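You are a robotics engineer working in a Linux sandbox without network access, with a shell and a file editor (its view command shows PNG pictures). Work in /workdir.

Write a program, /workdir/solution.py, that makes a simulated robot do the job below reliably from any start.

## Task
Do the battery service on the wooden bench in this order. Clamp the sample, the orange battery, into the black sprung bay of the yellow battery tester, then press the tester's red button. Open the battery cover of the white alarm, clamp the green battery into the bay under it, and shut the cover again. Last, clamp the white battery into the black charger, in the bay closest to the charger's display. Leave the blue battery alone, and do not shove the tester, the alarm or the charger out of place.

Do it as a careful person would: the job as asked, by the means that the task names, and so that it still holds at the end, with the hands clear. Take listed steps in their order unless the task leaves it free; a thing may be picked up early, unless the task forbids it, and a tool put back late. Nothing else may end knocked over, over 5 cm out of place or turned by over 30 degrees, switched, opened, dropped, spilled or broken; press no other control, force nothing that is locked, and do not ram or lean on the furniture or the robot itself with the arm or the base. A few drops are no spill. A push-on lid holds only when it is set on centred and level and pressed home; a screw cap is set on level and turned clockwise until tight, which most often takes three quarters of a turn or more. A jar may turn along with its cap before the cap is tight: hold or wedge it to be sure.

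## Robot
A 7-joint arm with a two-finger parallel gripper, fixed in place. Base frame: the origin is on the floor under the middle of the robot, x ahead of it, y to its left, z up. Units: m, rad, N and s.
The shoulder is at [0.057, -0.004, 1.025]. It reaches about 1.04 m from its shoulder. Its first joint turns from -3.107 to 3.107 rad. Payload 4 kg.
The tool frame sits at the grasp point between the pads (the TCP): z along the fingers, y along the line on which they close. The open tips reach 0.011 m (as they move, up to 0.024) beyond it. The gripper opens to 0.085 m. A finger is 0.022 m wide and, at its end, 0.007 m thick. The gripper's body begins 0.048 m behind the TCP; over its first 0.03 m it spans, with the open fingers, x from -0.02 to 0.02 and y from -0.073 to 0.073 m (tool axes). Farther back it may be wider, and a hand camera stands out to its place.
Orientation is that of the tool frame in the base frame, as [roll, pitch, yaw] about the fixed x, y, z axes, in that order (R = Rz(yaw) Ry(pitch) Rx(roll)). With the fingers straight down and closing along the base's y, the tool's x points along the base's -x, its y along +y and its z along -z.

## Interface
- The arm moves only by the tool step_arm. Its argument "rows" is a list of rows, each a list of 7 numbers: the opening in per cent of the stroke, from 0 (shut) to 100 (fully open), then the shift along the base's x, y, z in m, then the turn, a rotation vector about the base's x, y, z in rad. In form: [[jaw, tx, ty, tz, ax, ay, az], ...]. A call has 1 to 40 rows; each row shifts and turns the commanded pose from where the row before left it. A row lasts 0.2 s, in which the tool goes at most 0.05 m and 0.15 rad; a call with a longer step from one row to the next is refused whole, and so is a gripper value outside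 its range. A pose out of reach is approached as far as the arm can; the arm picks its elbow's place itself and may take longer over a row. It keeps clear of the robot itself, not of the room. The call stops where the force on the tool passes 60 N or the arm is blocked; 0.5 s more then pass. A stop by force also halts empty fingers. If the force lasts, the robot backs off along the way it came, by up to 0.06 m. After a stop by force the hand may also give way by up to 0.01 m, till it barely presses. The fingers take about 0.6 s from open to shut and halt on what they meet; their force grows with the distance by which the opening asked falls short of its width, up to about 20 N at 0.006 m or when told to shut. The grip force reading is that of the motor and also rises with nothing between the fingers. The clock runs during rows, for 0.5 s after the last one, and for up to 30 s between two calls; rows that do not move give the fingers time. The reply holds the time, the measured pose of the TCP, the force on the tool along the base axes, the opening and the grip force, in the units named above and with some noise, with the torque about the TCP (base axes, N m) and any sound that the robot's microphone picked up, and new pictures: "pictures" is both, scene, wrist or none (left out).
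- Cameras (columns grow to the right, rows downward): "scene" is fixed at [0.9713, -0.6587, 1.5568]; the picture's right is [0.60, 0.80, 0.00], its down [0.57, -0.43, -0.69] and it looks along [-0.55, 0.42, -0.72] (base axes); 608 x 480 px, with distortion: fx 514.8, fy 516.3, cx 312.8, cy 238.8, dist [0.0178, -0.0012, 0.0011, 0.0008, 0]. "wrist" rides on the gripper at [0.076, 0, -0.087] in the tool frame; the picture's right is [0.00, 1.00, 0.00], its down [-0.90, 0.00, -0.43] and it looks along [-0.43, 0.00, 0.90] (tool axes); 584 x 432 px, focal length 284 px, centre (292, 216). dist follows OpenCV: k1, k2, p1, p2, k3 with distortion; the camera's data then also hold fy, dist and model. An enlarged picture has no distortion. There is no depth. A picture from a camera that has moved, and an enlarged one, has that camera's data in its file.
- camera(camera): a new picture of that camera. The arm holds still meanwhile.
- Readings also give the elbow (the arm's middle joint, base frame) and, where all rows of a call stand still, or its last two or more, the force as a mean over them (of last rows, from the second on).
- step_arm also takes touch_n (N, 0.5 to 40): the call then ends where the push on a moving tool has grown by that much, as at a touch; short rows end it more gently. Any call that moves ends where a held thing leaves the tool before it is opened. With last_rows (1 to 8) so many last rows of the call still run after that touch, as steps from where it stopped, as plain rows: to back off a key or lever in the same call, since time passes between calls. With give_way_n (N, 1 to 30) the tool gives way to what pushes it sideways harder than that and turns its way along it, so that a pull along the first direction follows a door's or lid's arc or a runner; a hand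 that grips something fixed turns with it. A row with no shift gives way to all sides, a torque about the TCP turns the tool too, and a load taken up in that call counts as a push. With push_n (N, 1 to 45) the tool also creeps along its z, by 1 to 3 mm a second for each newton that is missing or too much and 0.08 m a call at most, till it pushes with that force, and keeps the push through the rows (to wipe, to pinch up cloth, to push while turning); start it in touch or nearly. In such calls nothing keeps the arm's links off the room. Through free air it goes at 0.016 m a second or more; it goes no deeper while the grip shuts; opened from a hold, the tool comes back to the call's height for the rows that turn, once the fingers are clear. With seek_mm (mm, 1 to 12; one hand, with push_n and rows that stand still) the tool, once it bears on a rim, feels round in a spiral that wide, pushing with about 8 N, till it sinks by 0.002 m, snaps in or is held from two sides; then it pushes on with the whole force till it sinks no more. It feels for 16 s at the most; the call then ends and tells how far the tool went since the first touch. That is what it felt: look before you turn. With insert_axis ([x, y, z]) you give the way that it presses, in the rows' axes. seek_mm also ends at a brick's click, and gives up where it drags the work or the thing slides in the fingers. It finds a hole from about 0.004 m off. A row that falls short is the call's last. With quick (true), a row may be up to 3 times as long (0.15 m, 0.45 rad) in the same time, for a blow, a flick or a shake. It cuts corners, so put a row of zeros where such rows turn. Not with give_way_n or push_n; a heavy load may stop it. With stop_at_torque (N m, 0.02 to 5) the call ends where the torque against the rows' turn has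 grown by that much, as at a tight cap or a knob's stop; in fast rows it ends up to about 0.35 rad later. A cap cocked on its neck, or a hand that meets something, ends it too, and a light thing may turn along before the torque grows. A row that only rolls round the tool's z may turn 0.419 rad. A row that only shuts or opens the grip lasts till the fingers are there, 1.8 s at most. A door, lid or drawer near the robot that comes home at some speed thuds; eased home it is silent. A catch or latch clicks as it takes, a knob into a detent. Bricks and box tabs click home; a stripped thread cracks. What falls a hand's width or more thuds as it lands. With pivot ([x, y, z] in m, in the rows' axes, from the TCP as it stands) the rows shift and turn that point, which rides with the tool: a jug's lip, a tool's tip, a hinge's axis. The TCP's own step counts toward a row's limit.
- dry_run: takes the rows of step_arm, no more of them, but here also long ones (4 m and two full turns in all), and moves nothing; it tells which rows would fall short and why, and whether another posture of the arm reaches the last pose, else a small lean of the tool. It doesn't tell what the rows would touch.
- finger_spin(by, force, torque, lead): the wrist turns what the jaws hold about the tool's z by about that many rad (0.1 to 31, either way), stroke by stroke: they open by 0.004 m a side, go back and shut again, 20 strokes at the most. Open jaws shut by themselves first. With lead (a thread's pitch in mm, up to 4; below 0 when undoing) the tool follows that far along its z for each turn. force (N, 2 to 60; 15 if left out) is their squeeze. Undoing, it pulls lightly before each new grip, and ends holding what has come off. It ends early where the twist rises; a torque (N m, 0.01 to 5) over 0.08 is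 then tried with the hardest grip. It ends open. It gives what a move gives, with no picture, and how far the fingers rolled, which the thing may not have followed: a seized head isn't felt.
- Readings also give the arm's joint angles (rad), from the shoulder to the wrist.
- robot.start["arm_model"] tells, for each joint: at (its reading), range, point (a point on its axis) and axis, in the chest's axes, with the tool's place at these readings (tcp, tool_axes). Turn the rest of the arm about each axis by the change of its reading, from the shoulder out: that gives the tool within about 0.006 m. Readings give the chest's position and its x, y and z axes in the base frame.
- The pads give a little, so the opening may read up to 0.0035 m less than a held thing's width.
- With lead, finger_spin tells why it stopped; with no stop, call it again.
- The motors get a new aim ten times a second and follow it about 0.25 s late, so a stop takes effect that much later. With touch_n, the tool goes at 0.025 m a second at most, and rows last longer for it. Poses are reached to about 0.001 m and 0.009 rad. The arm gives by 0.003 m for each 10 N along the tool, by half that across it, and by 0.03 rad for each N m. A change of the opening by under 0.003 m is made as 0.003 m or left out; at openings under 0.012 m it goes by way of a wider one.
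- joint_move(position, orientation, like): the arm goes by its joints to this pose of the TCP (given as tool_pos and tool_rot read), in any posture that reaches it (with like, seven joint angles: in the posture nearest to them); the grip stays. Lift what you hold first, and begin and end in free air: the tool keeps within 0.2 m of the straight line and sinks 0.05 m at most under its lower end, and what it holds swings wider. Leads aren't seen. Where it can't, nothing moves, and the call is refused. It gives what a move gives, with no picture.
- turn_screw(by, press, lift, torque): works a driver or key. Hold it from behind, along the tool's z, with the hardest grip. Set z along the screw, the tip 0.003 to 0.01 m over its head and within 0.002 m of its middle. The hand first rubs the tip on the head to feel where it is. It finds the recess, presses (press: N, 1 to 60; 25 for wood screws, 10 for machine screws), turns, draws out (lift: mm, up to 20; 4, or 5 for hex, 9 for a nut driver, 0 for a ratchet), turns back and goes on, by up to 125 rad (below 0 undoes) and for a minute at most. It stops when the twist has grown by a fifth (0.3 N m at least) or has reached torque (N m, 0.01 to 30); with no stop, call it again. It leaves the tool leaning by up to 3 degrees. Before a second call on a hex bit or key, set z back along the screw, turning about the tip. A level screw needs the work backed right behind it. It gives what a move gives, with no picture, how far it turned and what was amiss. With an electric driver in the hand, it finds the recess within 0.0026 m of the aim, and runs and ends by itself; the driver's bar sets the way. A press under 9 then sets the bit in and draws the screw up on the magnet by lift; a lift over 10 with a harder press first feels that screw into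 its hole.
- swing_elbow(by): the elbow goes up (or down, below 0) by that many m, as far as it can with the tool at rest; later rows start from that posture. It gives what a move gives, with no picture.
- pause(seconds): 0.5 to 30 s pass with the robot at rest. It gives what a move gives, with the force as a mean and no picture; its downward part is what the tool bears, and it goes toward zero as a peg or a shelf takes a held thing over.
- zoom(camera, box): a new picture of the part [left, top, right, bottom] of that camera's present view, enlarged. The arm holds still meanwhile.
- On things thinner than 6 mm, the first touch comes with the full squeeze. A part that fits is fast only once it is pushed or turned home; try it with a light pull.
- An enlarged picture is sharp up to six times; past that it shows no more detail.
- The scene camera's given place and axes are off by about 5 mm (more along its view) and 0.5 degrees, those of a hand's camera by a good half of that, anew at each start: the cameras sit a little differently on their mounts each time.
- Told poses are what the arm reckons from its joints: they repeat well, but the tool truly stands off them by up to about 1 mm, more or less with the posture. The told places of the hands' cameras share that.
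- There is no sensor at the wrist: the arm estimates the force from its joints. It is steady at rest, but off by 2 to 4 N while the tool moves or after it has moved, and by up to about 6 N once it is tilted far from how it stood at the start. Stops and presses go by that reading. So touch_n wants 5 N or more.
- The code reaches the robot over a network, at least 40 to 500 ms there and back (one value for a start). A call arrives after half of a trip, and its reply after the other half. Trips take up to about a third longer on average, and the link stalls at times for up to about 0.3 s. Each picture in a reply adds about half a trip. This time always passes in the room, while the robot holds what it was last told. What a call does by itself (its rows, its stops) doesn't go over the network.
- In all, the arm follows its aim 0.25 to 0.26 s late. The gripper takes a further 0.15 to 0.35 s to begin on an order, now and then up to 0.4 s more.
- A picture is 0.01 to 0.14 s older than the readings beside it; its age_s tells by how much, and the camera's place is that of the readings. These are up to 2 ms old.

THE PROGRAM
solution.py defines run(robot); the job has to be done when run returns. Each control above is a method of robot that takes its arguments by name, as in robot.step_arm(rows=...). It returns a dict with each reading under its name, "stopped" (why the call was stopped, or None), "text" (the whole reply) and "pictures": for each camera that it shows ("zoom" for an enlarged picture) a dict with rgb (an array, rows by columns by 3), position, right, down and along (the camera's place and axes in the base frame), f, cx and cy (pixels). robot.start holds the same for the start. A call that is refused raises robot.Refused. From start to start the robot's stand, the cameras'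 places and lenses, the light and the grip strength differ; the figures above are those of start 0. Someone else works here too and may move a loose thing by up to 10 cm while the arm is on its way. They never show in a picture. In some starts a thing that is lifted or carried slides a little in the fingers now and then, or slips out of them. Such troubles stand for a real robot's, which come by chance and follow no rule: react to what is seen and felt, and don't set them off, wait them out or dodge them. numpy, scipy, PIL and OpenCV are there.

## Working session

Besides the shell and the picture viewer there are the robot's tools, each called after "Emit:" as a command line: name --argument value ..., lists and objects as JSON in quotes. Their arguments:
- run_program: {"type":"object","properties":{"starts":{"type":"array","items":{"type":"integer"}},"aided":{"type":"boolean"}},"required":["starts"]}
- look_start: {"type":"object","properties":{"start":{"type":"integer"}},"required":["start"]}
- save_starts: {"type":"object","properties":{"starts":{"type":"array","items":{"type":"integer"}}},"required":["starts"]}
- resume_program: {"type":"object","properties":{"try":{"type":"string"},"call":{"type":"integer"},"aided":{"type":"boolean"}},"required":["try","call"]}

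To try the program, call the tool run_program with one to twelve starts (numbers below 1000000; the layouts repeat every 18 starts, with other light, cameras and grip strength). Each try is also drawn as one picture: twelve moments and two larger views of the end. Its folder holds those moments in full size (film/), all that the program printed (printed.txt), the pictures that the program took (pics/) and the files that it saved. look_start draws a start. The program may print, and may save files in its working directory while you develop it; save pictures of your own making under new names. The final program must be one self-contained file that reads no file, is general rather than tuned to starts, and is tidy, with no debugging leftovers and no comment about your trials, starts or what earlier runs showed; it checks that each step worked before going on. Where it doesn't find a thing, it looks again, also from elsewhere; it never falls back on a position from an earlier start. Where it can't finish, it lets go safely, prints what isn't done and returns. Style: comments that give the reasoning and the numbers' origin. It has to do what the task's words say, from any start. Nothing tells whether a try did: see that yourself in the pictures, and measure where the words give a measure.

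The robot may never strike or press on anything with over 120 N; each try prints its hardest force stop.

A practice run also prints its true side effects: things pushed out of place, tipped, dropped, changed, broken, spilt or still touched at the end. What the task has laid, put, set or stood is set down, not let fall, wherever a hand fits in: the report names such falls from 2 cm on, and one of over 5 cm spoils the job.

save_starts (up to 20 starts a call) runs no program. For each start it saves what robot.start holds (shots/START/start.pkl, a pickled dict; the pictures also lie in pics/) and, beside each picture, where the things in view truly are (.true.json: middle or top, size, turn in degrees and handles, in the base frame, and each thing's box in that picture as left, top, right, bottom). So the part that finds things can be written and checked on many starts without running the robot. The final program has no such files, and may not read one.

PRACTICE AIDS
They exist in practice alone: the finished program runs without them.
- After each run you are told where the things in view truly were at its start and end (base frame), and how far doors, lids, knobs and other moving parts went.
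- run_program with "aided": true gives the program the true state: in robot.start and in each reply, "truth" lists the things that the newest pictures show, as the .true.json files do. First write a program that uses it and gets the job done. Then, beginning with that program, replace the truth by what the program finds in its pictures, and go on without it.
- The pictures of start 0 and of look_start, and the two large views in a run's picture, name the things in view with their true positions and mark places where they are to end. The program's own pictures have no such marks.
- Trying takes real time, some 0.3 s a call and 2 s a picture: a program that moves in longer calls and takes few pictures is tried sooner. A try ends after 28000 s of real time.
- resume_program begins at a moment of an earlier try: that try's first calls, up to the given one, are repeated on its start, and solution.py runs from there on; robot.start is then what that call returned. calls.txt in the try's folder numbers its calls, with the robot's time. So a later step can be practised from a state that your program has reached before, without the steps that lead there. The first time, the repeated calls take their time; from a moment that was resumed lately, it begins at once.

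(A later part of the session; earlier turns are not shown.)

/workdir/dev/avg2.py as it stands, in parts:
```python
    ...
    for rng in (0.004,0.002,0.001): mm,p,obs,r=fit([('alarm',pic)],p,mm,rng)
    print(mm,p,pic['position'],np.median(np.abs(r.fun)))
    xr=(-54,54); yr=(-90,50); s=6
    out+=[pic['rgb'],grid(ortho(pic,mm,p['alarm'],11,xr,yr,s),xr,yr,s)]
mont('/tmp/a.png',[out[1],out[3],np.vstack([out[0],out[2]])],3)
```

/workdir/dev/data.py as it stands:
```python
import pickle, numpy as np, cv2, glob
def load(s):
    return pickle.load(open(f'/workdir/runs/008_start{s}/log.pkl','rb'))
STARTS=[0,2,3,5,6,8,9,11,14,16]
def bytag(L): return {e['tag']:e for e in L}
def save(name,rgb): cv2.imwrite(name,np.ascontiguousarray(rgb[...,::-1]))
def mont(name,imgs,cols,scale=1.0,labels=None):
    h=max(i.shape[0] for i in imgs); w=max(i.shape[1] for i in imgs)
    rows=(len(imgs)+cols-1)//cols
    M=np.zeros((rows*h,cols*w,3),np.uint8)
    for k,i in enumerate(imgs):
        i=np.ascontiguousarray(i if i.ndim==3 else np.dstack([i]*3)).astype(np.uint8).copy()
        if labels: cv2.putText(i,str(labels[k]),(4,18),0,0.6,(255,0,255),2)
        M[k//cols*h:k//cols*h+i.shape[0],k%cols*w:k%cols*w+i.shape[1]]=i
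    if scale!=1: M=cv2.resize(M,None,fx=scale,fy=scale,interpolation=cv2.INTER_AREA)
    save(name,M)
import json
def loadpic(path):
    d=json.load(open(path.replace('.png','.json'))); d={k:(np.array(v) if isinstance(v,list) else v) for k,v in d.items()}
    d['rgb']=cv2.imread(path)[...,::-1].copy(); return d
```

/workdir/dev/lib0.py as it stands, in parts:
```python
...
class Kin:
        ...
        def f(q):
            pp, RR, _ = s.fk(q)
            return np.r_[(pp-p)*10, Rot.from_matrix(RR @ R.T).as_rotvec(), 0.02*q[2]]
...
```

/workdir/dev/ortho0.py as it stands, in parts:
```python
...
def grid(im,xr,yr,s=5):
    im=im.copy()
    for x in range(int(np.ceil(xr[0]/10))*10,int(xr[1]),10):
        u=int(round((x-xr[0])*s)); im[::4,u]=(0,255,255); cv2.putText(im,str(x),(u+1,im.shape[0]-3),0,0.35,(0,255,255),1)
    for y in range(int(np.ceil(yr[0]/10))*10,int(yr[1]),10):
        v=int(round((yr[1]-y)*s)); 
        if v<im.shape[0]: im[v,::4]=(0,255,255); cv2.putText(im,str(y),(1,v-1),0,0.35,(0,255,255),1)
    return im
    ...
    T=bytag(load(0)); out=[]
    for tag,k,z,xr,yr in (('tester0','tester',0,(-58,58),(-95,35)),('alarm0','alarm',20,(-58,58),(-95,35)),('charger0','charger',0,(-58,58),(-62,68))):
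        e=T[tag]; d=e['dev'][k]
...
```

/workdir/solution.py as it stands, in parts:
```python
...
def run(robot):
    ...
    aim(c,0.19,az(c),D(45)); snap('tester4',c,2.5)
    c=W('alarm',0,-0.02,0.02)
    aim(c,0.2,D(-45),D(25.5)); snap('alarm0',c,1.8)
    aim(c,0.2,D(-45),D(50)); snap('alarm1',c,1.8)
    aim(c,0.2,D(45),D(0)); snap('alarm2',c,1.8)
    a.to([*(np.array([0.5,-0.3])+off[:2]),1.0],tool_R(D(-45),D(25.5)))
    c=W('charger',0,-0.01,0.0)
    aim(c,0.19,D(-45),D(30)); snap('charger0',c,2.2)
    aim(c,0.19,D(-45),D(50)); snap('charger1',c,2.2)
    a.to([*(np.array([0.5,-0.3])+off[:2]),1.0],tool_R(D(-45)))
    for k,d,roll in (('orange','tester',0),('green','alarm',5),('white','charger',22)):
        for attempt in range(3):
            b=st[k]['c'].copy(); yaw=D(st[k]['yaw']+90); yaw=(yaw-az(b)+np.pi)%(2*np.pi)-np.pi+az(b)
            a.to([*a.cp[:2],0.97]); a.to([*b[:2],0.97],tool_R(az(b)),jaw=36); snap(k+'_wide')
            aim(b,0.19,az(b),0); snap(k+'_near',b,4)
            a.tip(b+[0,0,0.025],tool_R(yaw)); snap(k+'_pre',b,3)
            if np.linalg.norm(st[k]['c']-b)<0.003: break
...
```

```bash
cd /workdir/dev; cat > p1.py <<'E'
"""Battery service: orange cell into the tester, green into the alarm, white into the charger.

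Everything is found with the hand camera. A coarse template search tells roughly where a thing
is; an edge fit in an enlarged picture then gives its pose to a few tenths of a millimetre.

Lengths are in mm and angles in degrees; only the calls to the robot use m and rad.
A pose is a 4 x 4 matrix that maps a thing's own axes into the robot's base frame.
"""
from collections import namedtuple

import cv2
import numpy as np
from scipy.optimize import least_squares
from scipy.spatial.transform import Rotation


class Trouble(Exception):
    """A step cannot be finished; the text says why."""


# ------------------------------------------------------------------------------ geometry

def shift(x, y, z):
    pose = np.eye(4)
    pose[:3, 3] = x, y, z
    return pose


def turn(x=0.0, y=0.0, z=0.0):
    """Rotation given as a rotation vector in degrees."""
    pose = np.eye(4)
    pose[:3, :3] = Rotation.from_rotvec([x, y, z], degrees=True).as_matrix()
    return pose


def offset(six):
    """Small change of a pose: three shifts and three turns."""
    return shift(*six[:3]) @ turn(*six[3:])


def inverse(pose):
    return np.linalg.inv(pose)


def place(pose):
    return pose[:3, 3].copy()


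def transform(pose, points):
    return np.asarray(points, float) @ pose[:3, :3].T + pose[:3, 3]


def heading(pose):
    """Direction of the pose's x axis on the bench."""
    return np.degrees(np.arctan2(pose[1, 0], pose[0, 0]))


def wrap(angle):
    return (angle + 180.0) % 360.0 - 180.0


DOWN = turn(x=180)  # makes a tool frame, z down, from a frame with z up


# ------------------------------------------------------------------------------ the things

# Colours as the cameras show them in middling light. Only contrasts are ever compared,
# so brightness and colour cast matter little.
WOOD, WHITE, GREY, DARK, BLACK = (165, 128, 82), (208, 195, 168), (120, 112, 98), (58, 54, 48), (30, 28, 22)
YELLOW, RED, LCD = (188, 135, 22), (155, 35, 35), (135, 142, 112)
ORANGE, GREEN = (205, 100, 30), (65, 135, 55)

# A flat patch of colour on a thing: centre, size and shape. `around` is the colour beside it
# where its outline is crisp enough to measure with, else None.
Mark = namedtuple("Mark", "x y z width depth colour around round", defaults=(None, False))

# Sample points on outlines, each with its outward normal, its tangent and the colour step
# (inside minus outside) that is expected there; a step of zero stands for "any contrast".
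Edges = namedtuple("Edges", "points normals tangents steps")


def join_edges(parts):
    return Edges(*(np.concatenate(field) for field in zip(*parts)))


def line_edges(start, end, normal, step, count):
    along = np.subtract(end, start, dtype=float)
    points = start + np.linspace(0, 1, count)[:, None] * along
    return Edges(points, *(np.tile(np.asarray(v, float), (count, 1))
                           for v in (normal, along / np.linalg.norm(along), step)))


def mark_edges(mark):
    """A mark's outline, sampled about every 2 mm and leaving out the corners."""
    centre, step = np.array(mark[:3], float), np.subtract(mark.colour, mark.around)
    if mark.round:
        angle = np.linspace(0, 2 * np.pi, max(12, int(1.5 * mark.width)), endpoint=False)
        out = np.c_[np.cos(angle), np.sin(angle), 0 * angle]
        return Edges(centre + out * mark.width / 2, out, np.cross([0, 0, 1], out), np.tile(step, (len(out), 1)))
    half, sides = np.array([mark.width / 2, mark.depth / 2, 0]), []
    for normal in np.array([[1, 0, 0], [0, 1, 0], [-1, 0, 0], [0, -1, 0]]):
        middle, span = centre + normal * half, 0.8 * half * np.cross([0, 0, 1], normal)
        sides.append(line_edges(middle - span, middle + span, normal, step, max(2, int(np.linalg.norm(span)))))
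    return join_edges(sides)


class Device:
    """Tester, alarm or charger. Its origin is the middle of the floor of the bay to be filled,
    x points to the bay's plus contact and z up; the controls lie towards -y."""

    def __init__(self, name, height, marks, lines=()):
        self.name, self.height, self.marks = name, height, marks  # height: origin over the bench
        self.outline = join_edges([mark_edges(m) for m in marks if m.around] + list(lines))
        self.middle = np.array(marks[0][:3], float)
        self.size = np.hypot(marks[0].width, marks[0].depth)

    def edges(self, eye):
        return self.outline


class Cell:
    """An AA cell. Its origin is its middle, x points to its plus end."""

    RADIUS, LENGTH = 7.2, 50.2
    LABEL_START, BAND_START, LABEL_END = -24.3, 15.7, 23.6  # the pale band is at the plus end
    height, middle, size = RADIUS, np.zeros(3), 60.0

    def __init__(self, name, colour):
        self.name, self.colour = name, colour
        ink = BLACK if colour != GREEN else WHITE
        self.marks = [Mark(0, 0, 0, 49, 14.4, colour), Mark(20, 0, 0, 8, 14.4, WHITE),
                      Mark(7, 0, 0, 8, 9, tuple(np.add(colour, ink) / 2))]

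    def edges(self, eye, any_ground=False):
        """The two flanks and the rings round the label, as far as they face a camera at `eye`."""
        axis = np.array([1.0, 0, 0])
        front = np.array([0, eye[1], eye[2]]) / np.hypot(eye[1], eye[2])
        side = np.cross(axis, front)
        parts = []
        for out in (side, -side):
            for start, end, colour in ((-22, 14, self.colour), (17, 22, WHITE)):
                step = np.zeros(3) if any_ground else np.subtract(colour, WOOD)
                parts.append(line_edges(start * axis + self.RADIUS * out, end * axis + self.RADIUS * out,
                                        out, step, (end - start) // 2 + 1))
        angle = np.radians(np.linspace(-50, 50, 11))[:, None]
        ring = np.cos(angle) * front + np.sin(angle) * side
        rings = [(self.LABEL_START, -1, np.zeros(3) if any_ground else np.subtract(self.colour, WOOD)),
                 (self.LABEL_END, 1, np.subtract(WHITE, GREY))]
        if self.colour != WHITE:
            rings.append((self.BAND_START, 1, np.subtract(self.colour, WHITE)))
        for x, sign, step in rings:
            parts.append(Edges(x * axis + self.RADIUS * ring, np.tile(sign * axis, (11, 1)),
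                               np.cross(axis, ring), np.tile(step, (11, 1))))
        return join_edges(parts)


# The sizes below were measured in rectified close-ups. The first mark is the body.
TESTER_BUTTON = Mark(25.6, -37.5, 4.0, 17, 17, RED, None, True)
TESTER = Device("tester", 16.0, [
    Mark(0, -20.5, 0, 82, 73, YELLOW),
    Mark(0, 0, 8, 57, 20, BLACK), Mark(0, 0, 8, 52, 15, (120, 85, 15)),    # bay, floor in shade
    Mark(-13.75, -37.45, 0.75, 47.2, 21.6, BLACK, YELLOW),                 # display frame
    Mark(-13.75, -37.45, 0.75, 43.3, 17.8, LCD, BLACK),
    Mark(25.6, -37.45, 0.2, 20.7, 20.7, DARK, YELLOW, True),               # ring round the button
    TESTER_BUTTON,
], [line_edges((x, -8, 11), (x, 8, 11), (np.sign(x), 0, 0), np.subtract(BLACK, YELLOW), 8)
    for x in (-28.65, 28.65)])                                             # end walls of the bay
ALARM = Device("alarm", 12.0, [
    Mark(0, -27.7, 20, 98, 112, WHITE),
    Mark(0, -22, 20, 90, 2.5, GREY),                                       # gap before the cover
    Mark(21.8, -50.1, 20.3, 26.7, 26.7, GREY, WHITE, True),                # its own test button
    Mark(-1.9, -40.3, 20.4, 4.0, 4.0, BLACK, WHITE, True),                 # lamps
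    Mark(-1.9, -60.0, 20.4, 5.8, 5.8, BLACK, WHITE, True),
    Mark(-25.5, -52.25, 20.5, 30.0, 23.7, (150, 140, 120), WHITE),         # the vent bars as one block
])
CHARGER = Device("charger", 20.0, [
    Mark(0, 4.15, -3.3, 78.2, 106.3, DARK, WOOD),
    Mark(0, -31.45, 0.75, 59.1, 17.8, LCD, BLACK),                         # display
    Mark(-13.87, -26.9, 0.7, 11.45, 5.3, BLACK, LCD),                      # its two bars
    Mark(13.87, -26.9, 0.7, 11.45, 5.3, BLACK, LCD),
])
ORANGE_CELL, GREEN_CELL = Cell("orange battery", ORANGE), Cell("green battery", GREEN)
WHITE_CELL = Cell("white battery", WHITE)


# ------------------------------------------------------------------------------ pictures

class Picture:
    """A picture with the camera's pose. `mount` corrects the told pose, in the camera's axes."""

    def __init__(self, data, mount=np.eye(4)):
        self.rgb = np.asarray(data["rgb"], np.float32)
        self.told = shift(*np.multiply(data["position"], 1000))
        axes = np.array([data["right"], data["down"], data["along"]], float).T
        self.told[:3, :3] = Rotation.from_matrix(axes).as_matrix()
        self.pose = self.told @ mount
        self.f, self.centre = data["f"], np.array([data["cx"], data["cy"]]) - 0.5
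        smooth = cv2.GaussianBlur(self.rgb, (0, 0), 0.8)
        self.slopes = [cv2.Sobel(smooth, -1, dx, 1 - dx) / 8 for dx in (1, 0)]

    def project(self, points):
        """Pixels of points in the base frame, and how many pixels a millimetre is there."""
        local = transform(inverse(self.pose), points)
        scale = self.f / np.maximum(local[..., 2], 1.0)
        return self.centre + local[..., :2] * scale[..., None], scale

    def shows(self, pixels, margin=0):
        height, width = self.rgb.shape[:2]
        return ((pixels >= margin) & (pixels <= np.array([width, height]) - 1 - margin)).all(-1)

    def colours(self, points):
        return sample(self.rgb, self.project(points)[0])


def sample(image, pixels):
    """The image at a two-dimensional array of pixel positions."""
    pixels = pixels.astype(np.float32)
    return cv2.remap(image, pixels[..., 0], pixels[..., 1], cv2.INTER_LINEAR, borderMode=cv2.BORDER_REPLICATE)


def tones(rgb):
    """Log brightness and two log colour ratios; light and colour cast only add constants to them.
    Brightness counts half, because shadows change it."""
    red, green, blue = np.moveaxis(np.log(np.asarray(rgb, np.float32) + 25), -1, 0)
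    return np.stack([0.5 * green, red - green, blue - green], -1)


def template(thing, pixel):
    """The thing from above with a rim of bench, `pixel` mm to a pixel, centred on its middle."""
    body = thing.marks[0]
    half = np.ceil((np.array([body.width, body.depth]) / 2 + 7) / pixel).astype(int)
    x, y = np.meshgrid(*((np.arange(4 * (2 * n + 1)) - 4 * n - 1.5) * pixel / 4 for n in half))
    image = np.full(x.shape + (3,), WOOD, np.float32)
    for mark in thing.marks:
        u, v = (x + body.x - mark.x) / mark.width, (y + body.y - mark.y) / mark.depth
        image[(np.hypot(u, v) if mark.round else np.maximum(abs(u), abs(v))) < 0.5] = mark.colour
    return tones(cv2.resize(image, tuple(2 * half + 1), interpolation=cv2.INTER_AREA))


def search(thing, picture, bench, centre, radius, headings=range(0, 360, 10), count=1):
    """The likeliest poses of a thing that stands on the bench within `radius` of `centre`,
    as (likeness, pose). Likeness is 1 for the template's own pattern at its own contrast."""
    pixel = max(thing.size / 70, radius / 220)
    pattern = template(thing, pixel)
    pattern -= pattern.mean((0, 1))
    rows, columns = pattern.shape[:2]
    half = int((radius + thing.size / 2) / pixel) + 8
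    level = bench + thing.height + thing.middle[2]
    x, y = np.meshgrid(*[np.arange(-2 * half, 2 * half + 1) * pixel / 2] * 2)
    pixels, scale = picture.project(np.stack([x + centre[0], y + centre[1], level + 0 * x], -1))
    seen = picture.shows(pixels)
    if not seen.any():
        return []
    blur = max(0.3, 0.3 * pixel * np.median(scale[seen]))
    ground = tones(sample(cv2.GaussianBlur(picture.rgb, (0, 0), blur), pixels))
    ground = np.where(seen[..., None], ground - np.median(ground[seen], 0), 0)[::2, ::2].astype(np.float32)

    best, best_heading = np.full(ground.shape[:2], -1, np.float32), np.zeros(ground.shape[:2])
    size = ground.shape[1::-1]
    for angle in headings:
        spin = cv2.getRotationMatrix2D((half, half), angle, 1)
        turned = cv2.warpAffine(ground, spin, size)
        common = cv2.matchTemplate(turned, pattern, cv2.TM_CCORR) / (rows * columns)
        common = np.pad(common, ((rows // 2,) * 2, (columns // 2,) * 2))
        spread = (cv2.blur(turned ** 2, (columns, rows)) - cv2.blur(turned, (columns, rows)) ** 2).sum(-1)
        likeness = 2 * common / (spread + (pattern ** 2).sum(-1).mean())
        likeness = cv2.warpAffine(likeness, spin, size, flags=cv2.INTER_LINEAR | cv2.WARP_INVERSE_MAP)
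        best_heading[likeness > best] = angle
        best = np.maximum(best, likeness)

    x, y, found = x[::2, ::2], y[::2, ::2], []
    best[np.hypot(x, y) > radius] = -1
    for _ in range(count):
        peak = np.unravel_index(np.argmax(best), best.shape)
        pose = shift(centre[0] + x[peak], centre[1] + y[peak], level) @ turn(z=best_heading[peak])
        found.append((float(best[peak]), pose @ shift(*-thing.middle)))
        best[np.hypot(x - x[peak], y - y[peak]) < thing.size / 2] = -1
    return found


def nearest_edges(picture, pose, edges, reach):
    """Looks up to `reach` mm to either side of each outline point for the edge expected there.
    Gives the pixels found, the edges' normals in the picture and whether each was found."""
    def pixels_at(points):
        return picture.project(transform(pose, points))

    pixels, scale = pixels_at(edges.points)
    along = pixels_at(edges.points + 0.1 * edges.tangents)[0] - pixels
    out = pixels_at(edges.points + 0.1 * edges.normals)[0] - pixels
    normals = np.c_[-along[:, 1], along[:, 0]] / np.linalg.norm(along, axis=1, keepdims=True)
    normals *= np.sign((normals * out).sum(1))[:, None]
    stations = np.linspace(-1, 1, 41)
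    span = np.maximum(reach * scale, 2.0)[:, None] * normals
    probes = pixels[:, None] + stations[:, None] * span[:, None]
    slope = sum(sample(picture.slopes[i], probes) * normals[:, None, i, None] for i in (0, 1))
    size = np.linalg.norm(edges.steps, axis=1)[:, None]
    strength = np.where(size > 0, -(slope * edges.steps[:, None]).sum(-1) / np.maximum(size, 1),
                        np.linalg.norm(slope, axis=-1))
    # Of the local peaks take the strongest, with a liking for near ones.
    left, middle, right = strength[:, :-2], strength[:, 1:-1], strength[:, 2:]
    peaks = np.where((middle >= left) & (middle > right), middle, 0)
    index = np.arange(len(pixels)), np.argmax(peaks * np.exp(-stations[1:-1] ** 2), 1)
    between = 0.5 * (left - right)[index] / np.minimum((left - 2 * middle + right)[index], -1e-6)
    station = stations[1:-1][index[1]] + np.clip(between, -0.5, 0.5) * (stations[1] - stations[0])
    found = peaks[index] > 4.0  # levels per pixel: wood grain and noise stay below this
    return pixels + station[:, None] * span, normals, found


def fit(picture, pose, edges, freedom, reaches=(3.0, 2.0, 1.0, 0.7)):
    """Moves a pose until its outline lies on the picture's edges. `freedom` is how far each of its
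    three shifts and three turns may be off (0: fixed). Gives the pose and the share of the
    outline that was then found in place."""
    usable = picture.shows(picture.project(transform(pose, edges.points))[0], margin=4)
    if usable.sum() < max(10, 0.4 * len(usable)):
        return pose, 0.0
    edges = Edges(*(field[usable] for field in edges))
    freedom = np.asarray(freedom, float)
    free = freedom > 0
    amounts = np.zeros(free.sum())

    def moved(amounts):
        six = np.zeros(6)
        six[free] = amounts * freedom[free]
        return pose @ offset(six)

    def misses(amounts):
        pixels, scale = picture.project(transform(moved(amounts), edges.points))
        return ((pixels - targets) * normals).sum(1) / scale

    for reach in reaches:
        targets, normals, found = nearest_edges(picture, moved(amounts), edges, reach)
        if free.any():
            amounts = least_squares(lambda a: np.r_[misses(a) * found, 0.3 * a], amounts,
                                    loss="cauchy", f_scale=reach / 4, max_nfev=12).x
    tolerance = max(0.45, 0.9 / picture.project(place(pose))[1])
    return moved(amounts), float(np.mean(found & (abs(misses(amounts)) < tolerance)))


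def eye_of(picture, pose):
    """The camera's place in a thing's own axes."""
    return transform(inverse(pose), place(picture.pose))
E
cat > tv1.py <<'E'
from p1 import *
from data import *
import time,sys
np.set_printoptions(precision=2,suppress=True,linewidth=200)
TH={'tester':TESTER,'alarm':ALARM,'charger':CHARGER,'orange':ORANGE_CELL,'green':GREEN_CELL,'white':WHITE_CELL}
def truth(e,k):
    if k in e['dev']: d=e['dev'][k]; return shift(*d['c']*1000)@turn(z=d['yaw'])
    d=e['st'][k]; return shift(*d['c']*1000)@turn(z=d['yaw']+90)
def err(p,t): return np.r_[place(p)-place(t),wrap(heading(p)-heading(t))]
if __name__=='__main__':
  for s in STARTS:
    T=bytag(load(s)); pic=Picture(T['over']['pic']); line=f'{s:2d}'
    t0=time.time()
    for k,th in TH.items():
        c=search(th,pic,850,place(pic.pose),450,count=3); t=truth(T['over'],k)
        line+=f' | {k[:3]} '+' '.join(f"{l:.2f}{'*' if np.linalg.norm(err(p,t)[:2])<12 else ''}{'!' if np.linalg.norm(err(p,t)[:2])<12 and abs(err(p,t)[3])>15 else ''}" for l,p in c)
    print(line,round(time.time()-t0,1))
E
python tv1.py
```

```text
 0 | tes 0.65* 0.22 0.20 | ala 0.72* 0.28 0.26 | cha 0.55 0.55 0.54 | ora 0.64* 0.47 0.45 | gre 0.65* 0.43 0.34 | whi 0.81* 0.61 0.55 9.6
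 2 | tes 0.66* 0.23 0.22 | ala 0.73* 0.30 0.28 | cha 0.55 0.49 0.48 | ora 0.66* 0.45 0.42 | gre 0.72* 0.52 0.34 | whi 0.81* 0.59 0.55 9.2
 3 | tes 0.65* 0.22 0.21 | ala 0.70* 0.28 0.26 | cha 0.56 0.54 0.48 | ora 0.65* 0.46 0.43 | gre 0.71* 0.39 0.35 | whi 0.81* 0.58 0.54 9.3
 5 | tes 0.66* 0.22 0.21 | ala 0.70* 0.26 0.26 | cha 0.56 0.52 0.52 | ora 0.73* 0.46 0.43 | gre 0.71* 0.47 0.34 | whi 0.83* 0.54 0.53 9.4
 6 | tes 0.62* 0.23 0.21 | ala 0.74* 0.28 0.28 | cha 0.56 0.55 0.54 | ora 0.65* 0.46 0.41 | gre 0.68* 0.37 0.25 | whi 0.85* 0.59 0.59 8.6
 8 | tes 0.65* 0.22 0.21 | ala 0.70* 0.27 0.25 | cha 0.55 0.53 0.51 | ora 0.73* 0.45 0.44 | gre 0.68* 0.36 0.33 | whi 0.81* 0.56 0.52 8.6
 9 | tes 0.66* 0.23 0.20 | ala 0.71* 0.27 0.26 | cha 0.56 0.53 0.45 | ora 0.61* 0.44 0.41 | gre 0.66* 0.48 0.33 | whi 0.79* 0.59 0.59 8.6
11 | tes 0.64* 0.22 0.22 | ala 0.75* 0.30 0.26 | cha 0.56 0.51 0.50 | ora 0.62* 0.44 0.40 | gre 0.67* 0.40 0.31 | whi 0.80* 0.60 0.60 8.8
14 | tes 0.64* 0.23 0.22 | ala 0.69* 0.27 0.26 | cha 0.55 0.53 0.51 | ora 0.68* 0.44 0.41 | gre 0.72* 0.38 0.36 | whi 0.80* 0.56 0.55 9.2
16 | tes 0.65* 0.20 0.19 | ala 0.74* 0.29 0.25 | cha 0.57 0.54 0.48 | ora 0.74* 0.47 0.46 | gre 0.63* 0.50 0.33 | whi 0.83* 0.59 0.53 9.3
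```

```bash
cd /workdir/dev; python - <<'E'
import re
s=open('p1.py').read()
s=s.replace('''    """A picture with the camera's pose. `mount` corrects the told pose, in the camera's axes."""

    def __init__(self, data, mount=np.eye(4)):
''','''    """A picture with the camera's pose. `mount` corrects the told pose, in the camera's axes;
    `hand` is the fingertips' pose and their opening, if they stand in the picture."""

    def __init__(self, data, mount=np.eye(4), hand=None):
        self.hand = hand
''')
s=s.replace('''    def shows(self, pixels, margin=0):
        height, width = self.rgb.shape[:2]
        return ((pixels >= margin) & (pixels <= np.array([width, height]) - 1 - margin)).all(-1)
''','''    def shows(self, points):
        """Which points lie within the picture and are not behind the fingers."""
        pixels = self.project(points)[0]
        shown = ((pixels >= 3) & (pixels <= np.array(self.rgb.shape[1::-1]) - 4)).all(-1)
        if self.hand is not None:
            # Where the line of sight crosses the plane of the fingers' near sides, they cover
            # a wedge that starts at the tips and widens with the linkage.
            tips, opening = self.hand
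            eye = transform(inverse(tips), place(self.pose))
            sight = transform(inverse(tips), points) - eye
            crossing = eye + sight * ((eye[0] - 13) / np.maximum(-sight[..., :1], 1e-6))
            back = -crossing[..., 2]
            shown &= (back < -1) | (abs(crossing[..., 1]) > opening / 2 + 11 + 0.8 * back)
        return shown
''')
s=s.replace('''    pixels, scale = picture.project(np.stack([x + centre[0], y + centre[1], level + 0 * x], -1))
    seen = picture.shows(pixels)
''','''    plane = np.stack([x + centre[0], y + centre[1], level + 0 * x], -1)
    (pixels, scale), seen = picture.project(plane), picture.shows(plane)
''')
s=s.replace("usable = picture.shows(picture.project(transform(pose, edges.points))[0], margin=4)","usable = picture.shows(transform(pose, edges.points))")
s+='''

def mount_from(sightings):
    """The hand camera's mounting error and the true place of a point, from sightings
    (picture, point as measured in it) of that one point from several sides."""
    local = [transform(inverse(picture.pose), point) for picture, point in sightings]

    def misses(guess):
        mount, point = offset(guess[:6]), guess[6:]
        # Sideways a sighting is good to 0.3 mm; its depth, judged by size, worsens with distance.
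        errors = [(transform(inverse(picture.told @ mount), point) - seen) / (0.3, 0.3, (seen[2] / 200) ** 2)
                  for (picture, _), seen in zip(sightings, local)]
        return np.concatenate(errors + [guess[:3] / 3.0, guess[3:6] / 0.3])  # the stated mounting error

    best = least_squares(misses, np.r_[np.zeros(6), sightings[-1][1]], loss="soft_l1").x
    return offset(best[:6]), best[6:]
'''
open('p1.py','w').write(s)
E
cat > tv2.py <<'E'
from tv1 import *
def tips(e):
    T=shift(*e['p']*1000); T[:3,:3]=e['R']; return T@shift(0,0,24.5)
def pic(e,m=np.eye(4),hand=True): return Picture(e['pic'],m,(tips(e),e['w']*1000) if hand else None)
def loc(th,P,t,free=(3,3,0,0,0,4),bench=850):
    h=heading(t); l,p=search(th,P,bench,transform(t,th.middle),25,h+np.arange(-10,11,5))[0]
    p,q=fit(P,p,th.edges(eye_of(P,p)),free); return p,l,q
def calib(T,tags):
    S=[]
    for t in tags:
        P=pic(T[t]); p,l,q=loc(TESTER,P,truth(T[t],'tester'),(3,3,10,0,0,4)); S.append((P,transform(p,TESTER.middle)))
    return mount_from(S)
six=lambda m: np.r_[m[:3,3],Rotation.from_matrix(m[:3,:3]).as_rotvec(degrees=True)]
if __name__=='__main__':
  C={}
  for s in STARTS:
    T=bytag(load(s)); print(s)
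    for tags in (['tester0','tester1','tester2','tester3'],['over_tester','tester0','tester1','tester2','tester3']):
        m,p=calib(T,tags); e=T['orange_lift']; P=pic(e,m,False); g=tips(e)@shift(0,0,-4)@DOWN
        b,q=fit(P,g,ORANGE_CELL.edges(eye_of(P,g),True),(3,3,3,0,3,0))
        print('  ',six(m),p-transform(truth(T['over'],'tester'),TESTER.middle),'inhand',six(inverse(g)@b)[:3],round(q,2))
    C[s]=m
    line='   '
    for t,k in (('tester0','tester'),('orange_hoverwide','tester'),('alarm0','alarm'),('alarm1','alarm'),('charger0','charger'),('charger1','charger'),('white_hoverwide','charger')):
        p,l,q=loc(TH[k],pic(T[t],m),truth(T[t],k)); line+=f'{k[0]} {np.round(err(p,truth(T[t],k))[[0,1,3]],1)} {l:.2f} {q:.2f} '
    print(line)
  pickle.dump(C,open('cal.pkl','wb'))
E
python tv2.py
```

```text
0
   [ 0.49 -1.51  2.56  0.05  0.01  0.  ] [ 1.29 -0.01 -1.83] inhand [1.67 0.87 2.09] 0.78
   [ 4.38 -1.42  2.62  0.06 -1.18  0.05] [ 1.27 -0.03 -1.79] inhand [-3.33 -0.01 -3.91] 0.82
   t [ 0.9 -0.  -0. ] 0.65 0.89 t [ 1.2  0.8 -0.7] 0.54 0.77 a [0. 0. 0.] 0.52 0.00 a [2.1 2.1 0. ] 0.46 0.00 c [1.6 0.4 0. ] 0.69 0.59 c [ 1.3  0.5 -0. ] 0.65 0.60 c [-6.  -7.6  0.1] 0.56 0.45 
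2
   [-2.62 -1.64 -0.08  0.05 -0.07 -0.  ] [ 1.49 -0.65 -1.27] inhand [-3.71  0.87 -5.09] 0.88
   [ 1.01 -1.8  -0.13 -0.02 -1.17 -0.01] [ 1.46 -0.67 -1.16] inhand [-5.34 -0.01 -7.04] 0.82
   t [ 1.2 -0.6  0. ] 0.67 0.89 t [ 1.9  0.3 -0.8] 0.55 0.84 a [2.1 0.  0. ] 0.53 0.00 a [2.1 2.1 0. ] 0.46 0.00 c [1.  0.2 0. ] 0.68 0.81 c [0.9 0.7 0.2] 0.63 0.80 c [-6.8 -8.1 -0.6] 0.53 0.49 
3
   [-2.78  0.22  2.15 -0.01 -0.07  0.  ] [ 0.1   0.44 -0.7 ] inhand [-4.91 -0.55 -5.34] 0.87
   [ 0.28  0.06  2.05 -0.08 -1.02 -0.05] [ 0.05  0.43 -0.56] inhand [-6.34 -1.38 -7.09] 0.86
   t [-0.1  0.2 -0. ] 0.67 1.00 t [ 0.2  1.  -0.5] 0.55 0.97 a [0. 0. 0.] 0.52 0.00 a [0. 0. 0.] 0.45 0.00 c [0. 0. 0.] 0.66 0.00 c [ 1.4 -1.   0.4] 0.63 0.71 c [-7.8 -7.3 -0.9] 0.56 0.57 
5
   [ 0.02 -0.88 -2.14  0.03 -0.   -0.  ] [-0.12 -0.64 -0.51] inhand [-0.62 -0.6  -1.58] 0.74
   [ 4.4  -1.06 -2.11 -0.04 -1.32 -0.01] [-0.14 -0.67 -0.42] inhand [-4.87 -1.55 -6.77] 0.75
   t [-0.3 -0.6  0.2] 0.68 1.00 t [-0.1  0.3 -0.6] 0.55 0.85 a [0. 0. 0.] 0.53 0.00 a [0. 0. 0.] 0.45 0.00 c [-0.7 -0.7  0.5] 0.66 0.77 c [ 0.6 -1.9  0.8] 0.62 0.69 c [-9.  -8.9 -0.4] 0.56 0.53 
6
   [ 1.19 -0.19  6.64  0.    0.04  0.  ] [-0.13  0.96 -0.81] inhand [-4.34 -1.14 -5.59] 0.81
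   [ 4.64 -0.7   6.53 -0.19 -1.05 -0.18] [-0.17  0.94 -0.58] inhand [-4.24 -2.26 -5.48] 0.79
   t [-0.3  1.  -0.2] 0.66 0.99 t [ 0.3  1.2 -0.7] 0.55 0.90 a [0.  2.1 0. ] 0.52 0.00 a [0.  2.1 0. ] 0.44 0.00 c [0.  1.9 0. ] 0.65 0.00 c [-0.4  2.4  0.1] 0.62 0.65 c [-7.6 -5.9 -0.6] 0.55 0.58 
8
   [-0.15  1.48  3.47 -0.04 -0.   -0.  ] [ 1.66 -1.05 -0.87] inhand [0.47 1.37 1.7 ] 0.69
   [ 2.82  1.4   3.45 -0.08 -0.92  0.02] [ 1.62 -1.07 -0.77] inhand [0.69 0.28 1.83] 0.74
   t [ 1.4 -1.1  0.2] 0.66 0.99 t [ 1.6 -0.2 -0.4] 0.52 0.93 a [2.1 0.  0. ] 0.52 0.00 a [0. 0. 0.] 0.45 0.00 c [0. 0. 0.] 0.67 0.00 c [0.5 0.2 0.4] 0.64 0.74 c [-6.7 -7.9 -0.3] 0.54 0.53 
9
   [ 0.75  0.67 -0.86 -0.02  0.03  0.  ] [-0.84 -0.47 -0.75] inhand [-4.6  -0.26 -8.63] 0.74
   [ 4.87  0.82 -0.78  0.01 -1.22  0.12] [-0.86 -0.48 -0.72] inhand [ -7.8   -0.99 -12.59] 0.77
   t [-1.  -0.5 -0.1] 0.66 0.94 t [-0.5  0.1 -0.6] 0.56 0.92 a [0. 0. 0.] 0.52 0.00 a [0. 0. 0.] 0.45 0.00 c [ 0.  -1.9  0. ] 0.65 0.00 c [-1.1 -0.5  0.1] 0.61 0.72 c [-8.4 -8.6 -0.6] 0.55 0.58 
11
   [-1.72 -0.43  6.07  0.01 -0.05 -0.  ] [ 0.14  1.85 -1.04] inhand [-4.97 -1.44 -6.91] 0.78
   [ 1.51 -0.59  6.01 -0.06 -1.06 -0.02] [ 0.11  1.84 -0.92] inhand [-4.38 -2.38 -6.18] 0.79
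   t [-0.1  1.8 -0.2] 0.66 0.91 t [ 0.2  2.9 -0.8] 0.54 0.92 a [0. 0. 0.] 0.51 0.00 a [0.  2.1 0. ] 0.46 0.00 c [0.  1.9 0. ] 0.66 0.00 c [-0.1  2.3  0.5] 0.62 0.70 c [-6.8 -6.4 -0.6] 0.56 0.56 
14
   [ 2.55  0.16  0.32 -0.01  0.07 -0.  ] [ 2.37 -0.89 -0.17] inhand [0.16 0.31 2.03] 0.83
   [ 5.85 -0.13  0.29 -0.12 -0.95 -0.06] [ 2.32 -0.92  0.  ] inhand [-2.23 -0.49 -1.04] 0.81
   t [ 2.2 -1.1 -0.1] 0.67 1.00 t [ 2.3 -0.5 -0.7] 0.56 0.89 a [2.1 0.  0. ] 0.52 0.00 a [0. 0. 0.] 0.45 0.00 c [0.7 0.2 0.3] 0.66 0.70 c [1.  0.2 0.5] 0.62 0.79 c [-6.2 -7.9 -0.5] 0.53 0.59 
16
   [ 0.12 -2.73  0.22  0.07  0.    0.  ] [ 0.73 -1.51 -0.41] inhand [1.81 0.73 1.27] 0.77
   [ 3.93 -2.85  0.22  0.01 -1.16  0.01] [ 0.7  -1.53 -0.29] inhand [ 1.84 -0.48  1.31] 0.77
   t [ 0.6 -1.4 -0. ] 0.66 1.00 t [ 0.9 -0.8 -0.8] 0.51 0.82 a [0. 0. 0.] 0.54 0.00 a [0. 0. 0.] 0.49 0.00 c [ 0.1 -0.7  0.2] 0.71 0.77 c [-0.1 -0.3  0.3] 0.67 0.78 c [-8.2 -8.8 -0.1] 0.58 0.52 
```

```bash
cd /workdir/dev; python - <<'E'
s=open('p1.py').read()
old=s[s.index("    def misses(guess):\n        mount, point"):s.index("    best = least_squares(misses, np.r_[np.zeros(6)")]
new='''    def misses(guess):
        mount, errors = offset(guess[:6]), [guess[:3] / 3.0, guess[3:6] / 0.3]  # the stated mounting error
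        for (picture, _), seen in zip(sightings, local):
            # Across the line of sight a sighting is good to 0.3 mm; its depth, judged by size,
            # to 1 mm at a distance of 200 mm.
            point = transform(inverse(picture.told @ mount), guess[6:])
            errors += [(point[:2] * seen[2] / point[2] - seen[:2]) / 0.3, [(point[2] - seen[2]) / (seen[2] / 200) ** 2]]
        return np.concatenate(errors)

'''
s=s.replace(old,new); open('p1.py','w').write(s)
E
cat > tv3.py <<'E'
from tv2 import *
def overlay(P,pose,ed,reach=1.0,k=2):
    im=cv2.resize(np.clip(P.rgb,0,255).astype(np.uint8),None,fx=k,fy=k,interpolation=cv2.INTER_CUBIC)
    px=P.project(transform(pose,ed.points))[0]; t,n,f=nearest_edges(P,pose,ed,reach)
    for a,b,o in zip(px,t,f):
        cv2.circle(im,tuple(np.round((a+0.5)*k*16-8).astype(int)),24,(0,255,255),-1,cv2.LINE_AA,4)
        if o: cv2.circle(im,tuple(np.round((b+0.5)*k*16-8).astype(int)),16,(255,0,0),-1,cv2.LINE_AA,4)
    return im
if __name__=='__main__':
  C={}
  for s in STARTS:
    T=bytag(load(s)); m,p=calib(T,['over_tester','tester0','tester1','tester2','tester3']); C[s]=m; m2,_=calib(T,['tester0','tester1','tester2','tester3'])
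    print(s,six(m),six(m2),p-transform(truth(T['over'],'tester'),TESTER.middle))
  pickle.dump(C,open('cal.pkl','wb'))
  T=bytag(load(3)); m=C[3]; out=[]
  for k in ('orange','green','white'):
    e=T[k+'_near']; P=pic(e,m,False); t=truth(e,k); b,q=fit(P,t,TH[k].edges(eye_of(P,t)),(3,3,0,0,0,4)); print(err(b,t),q)
    out.append(overlay(P,b,TH[k].edges(eye_of(P,b)))[200:700,200:1000])
  o2=[]
  for k in ('orange','green','white'):
    e=T[k+'_lift']; P=pic(e,m,False); g=tips(e)@shift(0,0,-4)@DOWN; b,q=fit(P,g,TH[k].edges(eye_of(P,g),True),(3,3,0,0,0,0)); print(six(inverse(g)@b),q)
    o2.append(overlay(P,b,TH[k].edges(eye_of(P,b),True))[100:850,400:800])
  save('/tmp/a.png',np.hstack([cv2.resize(np.vstack(out),(400,750),interpolation=cv2.INTER_AREA)]+o2))
  # true colours
  for k,th in TH.items():
    acc=[]
    for s in STARTS:
        T=bytag(load(s)); e=T['over_'+k] if k!='charger' else T['charger0']; P=pic(e,C[s],False); t=truth(e,k); t,q=fit(P,t,th.edges(eye_of(P,t)),(3,3,0,0,0,4))
        b=th.marks[0]; x,y=np.meshgrid(np.arange(-b.width/2-7,b.width/2+7,0.5)+b.x,np.arange(-b.depth/2-7,b.depth/2+7,0.5)+b.y)
        c=P.colours(transform(t,np.stack([x,y,0*x+b.z],-1))); lab=np.full(x.shape,-1)
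        for i,mk in enumerate(th.marks):
            u,v=(x-mk.x)/mk.width,(y-mk.y)/mk.depth; lab[(np.hypot(u,v) if mk.round else np.maximum(abs(u),abs(v)))<0.5]=i
        w=np.median(c[lab==-1],0); acc.append([np.mean(c[lab==i],0)/w*WOOD if (lab==i).any() else w*0 for i in range(len(th.marks))]+[w])
    print(k,np.round(np.median(acc,0)).astype(int).tolist())
E
python tv3.py
```

```text
0 [ 2.17 -1.36  2.53  0.09 -0.5   0.08] [ 0.49 -1.51  2.54  0.05  0.01  0.  ] [ 1.28 -0.02 -1.85]
2 [-1.73 -1.6  -0.09  0.06 -0.34  0.05] [-2.62 -1.65 -0.07  0.05 -0.07 -0.  ] [ 1.5  -0.66 -1.29]
3 [-1.96  0.11  2.09 -0.05 -0.32 -0.03] [-2.78  0.21  2.16 -0.01 -0.07  0.  ] [ 0.1   0.44 -0.66]
5 [ 2.04 -0.91 -2.18  0.02 -0.61  0.05] [ 0.02 -0.88 -2.14  0.03 -0.   -0.  ] [-0.12 -0.66 -0.52]
6 [ 2.43 -0.65  6.49 -0.16 -0.36 -0.16] [ 1.18 -0.19  6.64  0.    0.04  0.  ] [-0.15  0.95 -0.67]
8 [ 0.67  1.54  3.45 -0.02 -0.26  0.06] [-0.15  1.47  3.47 -0.04 -0.   -0.  ] [ 1.65 -1.06 -0.88]
9 [ 2.45  0.94 -0.84  0.06 -0.49  0.18] [ 0.75  0.67 -0.86 -0.02  0.03  0.  ] [-0.85 -0.47 -0.82]
11 [-1.04 -0.41  6.06  0.02 -0.26  0.04] [-1.72 -0.43  6.08  0.01 -0.05 -0.  ] [ 0.13  1.85 -1.04]
14 [ 3.16  0.07  0.26 -0.04 -0.12 -0.01] [ 2.55  0.17  0.31 -0.01  0.07 -0.  ] [ 2.35 -0.9  -0.12]
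16 [ 1.97 -2.72  0.17  0.07 -0.56  0.06] [ 0.12 -2.73  0.21  0.07  0.    0.  ] [ 0.72 -1.53 -0.4 ]
[1.48 1.74 0.   0.46] 0.7532467532467533
[-0.52  0.44  0.   -0.66] 0.6103896103896104
[1.15 2.02 0.   0.08] 0.8333333333333334
[-1.57 -0.7   0.    0.    0.   -0.  ] 0.5714285714285714
[ 1.4   0.32  0.   -0.   -0.    0.  ] 0.6103896103896104
[-1.32 -0.45  0.   -0.   -0.    0.  ] 0.5757575757575758
tester [[185, 137, 43], [84, 62, 27], [131, 96, 33], [55, 51, 40], [140, 142, 120], [118, 60, 44], [170, 71, 66], [158, 127, 84]]
alarm [[194, 166, 129], [37, 31, 22], [115, 100, 81], [45, 54, 29], [71, 36, 25], [153, 133, 100], [184, 162, 120]]
charger [[73, 67, 55], [182, 184, 134], [48, 43, 31], [39, 36, 25], [127, 102, 75]]
orange [[195, 112, 50], [175, 160, 130], [133, 83, 44], [150, 124, 89]]
green [[101, 138, 78], [187, 170, 140], [180, 190, 142], [131, 111, 79]]
white [[232, 218, 195], [192, 178, 157], [177, 170, 156], [133, 106, 71]]
```

View /tmp/a.png

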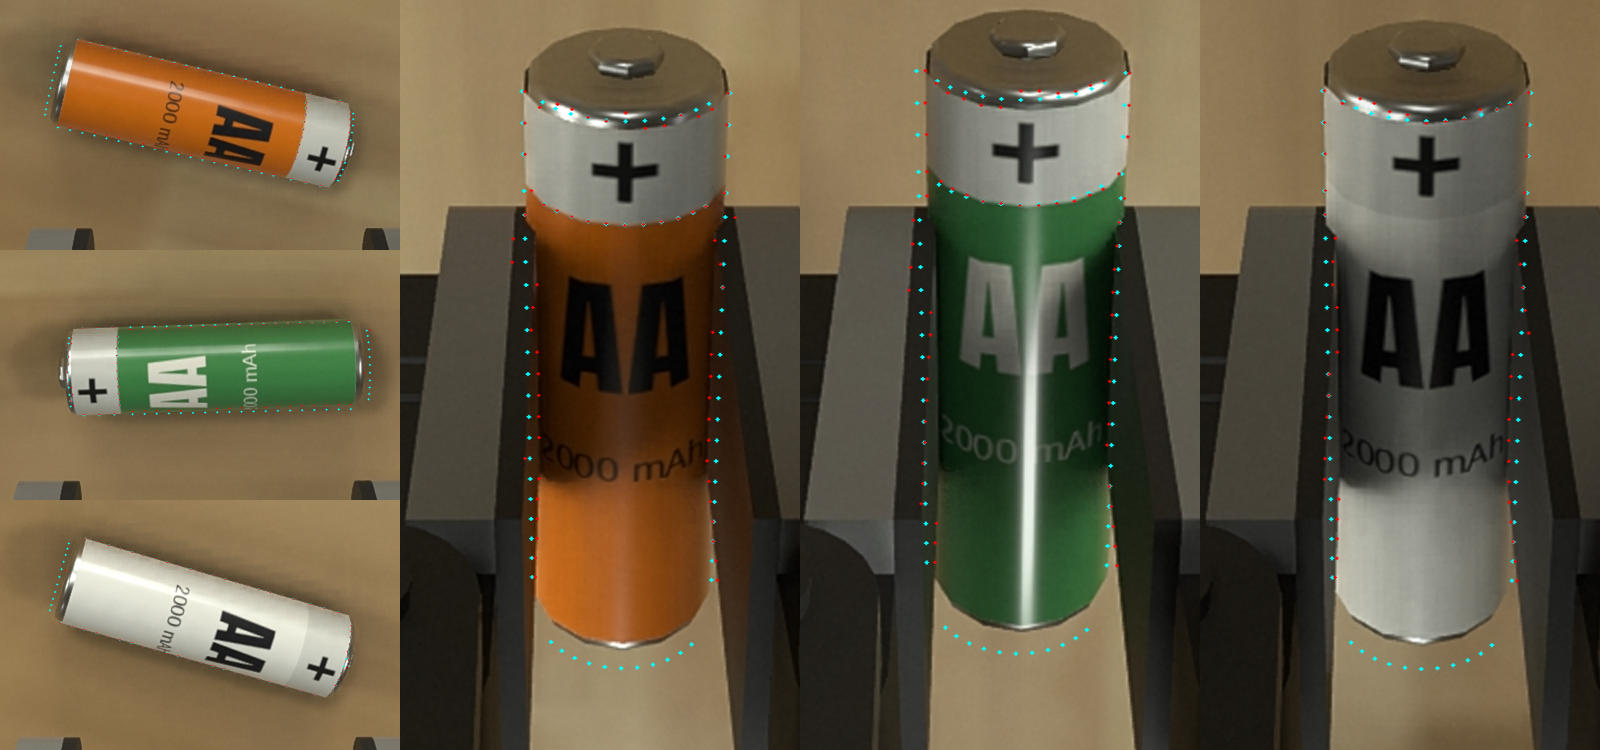

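```bash
cd /workdir/dev; cat > tv4.py <<'E'
from tv3 import *
C={}
for s in STARTS:
    T=bytag(load(s)); m,p=calib(T,['tester0','tester1','tester2','tester3']); C[s]=m; line=f'{s:2d} '
    for k,near in (('tester','tester0'),('alarm','alarm0')):
        P=pic(T[near],m,False); a,l,q=loc(TH[k],P,truth(T[near],k))
        P=pic(T['over_'+k],m,False); b,l,q2=loc(TH[k],P,truth(T[near],k)); c,l,q3=loc(TH[k],P,truth(T[near],k),(3,3,10,0,0,4))
        line+=f'{k} at {transform(inverse(P.pose),place(a)).round()} err {P.pose[:3,:3].T@(place(b)-place(a))} dz {c[2,3]-a[2,3]:.1f} {q:.2f} {q2:.2f} | '
    print(line)
pickle.dump(C,open('cal.pkl','wb'))
# mean cell profile
out=[]
for k in ('orange','green','white'):
  for tag in ('_near','_pre'):
    acc=[]
    for s in STARTS:
        T=bytag(load(s)); e=T[k+tag]; P=pic(e,C[s],False); t=truth(e,k); ed=TH[k].edges(eye_of(P,t))
        n=len(ed.points); keep=np.r_[0:44,(n-11):n] if k!='white' else np.r_[0:44,55:66]
        t,q=fit(P,t,Edges(*(f[keep] for f in ed)),(3,3,0,0,0,4))
        eye=eye_of(P,t); fr=np.array([0,eye[1],eye[2]])/np.hypot(*eye[1:]); sd=np.cross([1,0,0],fr)
        x,y=np.meshgrid(np.arange(-28,28,0.1),np.arange(-9,9,0.1)); h=np.sqrt(np.maximum(6.95**2-y**2,0))
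        acc.append(P.colours(transform(t,x[...,None]*[1,0,0]+y[...,None]*sd+h[...,None]*fr)))
    from ortho0 import grid
    out.append(grid(np.mean(acc,0).astype(np.uint8),(-28,28),(-9,9),10))
mont('/tmp/a.png',out,2,1.5)
E
python tv4.py
```

```text
 0 tester at [-230.   40.  400.] err [4.07 0.01 0.  ] dz 0.9 0.88 0.95 | alarm at [ 190. -144.  405.] err [-1.77  2.28 -0.  ] dz 1.9 0.84 0.99 | 
 2 tester at [-222.   63.  403.] err [ 2.22 -0.3   0.01] dz 3.3 0.93 0.90 | alarm at [ 178. -161.  408.] err [-2.41  2.39 -0.01] dz 1.9 0.90 0.99 | 
 3 tester at [-225.   39.  401.] err [ 1.52 -0.5  -0.  ] dz 3.4 1.00 0.86 | alarm at [ 193. -146.  405.] err [-2.03  1.11  0.  ] dz 2.3 0.94 0.99 | 
 5 tester at [-224.   60.  405.] err [ 4.   -0.29 -0.01] dz 1.8 1.00 0.95 | alarm at [ 177. -163.  408.] err [-2.01 -0.24  0.01] dz 4.0 0.93 0.92 | 
 6 tester at [-231.   39.  396.] err [ 2.74 -1.66  0.01] dz 2.3 1.00 0.93 | alarm at [ 189. -145.  401.] err [-0.6   2.61 -0.  ] dz 2.8 0.96 0.97 | 
 8 tester at [-223.   58.  400.] err [ 1.91 -0.05 -0.  ] dz 2.6 1.00 0.93 | alarm at [ 177. -165.  403.] err [-2.92  0.31  0.01] dz 2.5 0.98 0.99 | 
 9 tester at [-226.   59.  404.] err [3.51 0.68 0.  ] dz 2.6 1.00 0.94 | alarm at [ 175. -162.  408.] err [-1.33  2.42  0.  ] dz 2.5 0.91 1.00 | 
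11 tester at [-222.   60.  398.] err [ 1.67 -0.32 -0.01] dz 3.9 0.99 0.88 | alarm at [ 180. -160.  401.] err [-2.26  3.49 -0.  ] dz 0.3 0.89 0.99 | 
14 tester at [-228.   59.  402.] err [ 0.8 -0.4  0. ] dz 4.4 1.00 0.86 | alarm at [ 174. -163.  408.] err [-3.16  1.34 -0.01] dz 2.4 0.97 1.00 | 
16 tester at [-224.   64.  403.] err [ 3.57 -0.19 -0.  ] dz 1.3 1.00 1.00 | alarm at [ 175. -161.  407.] err [-1.02  2.05 -0.  ] dz 4.0 0.98 0.94 | 
```

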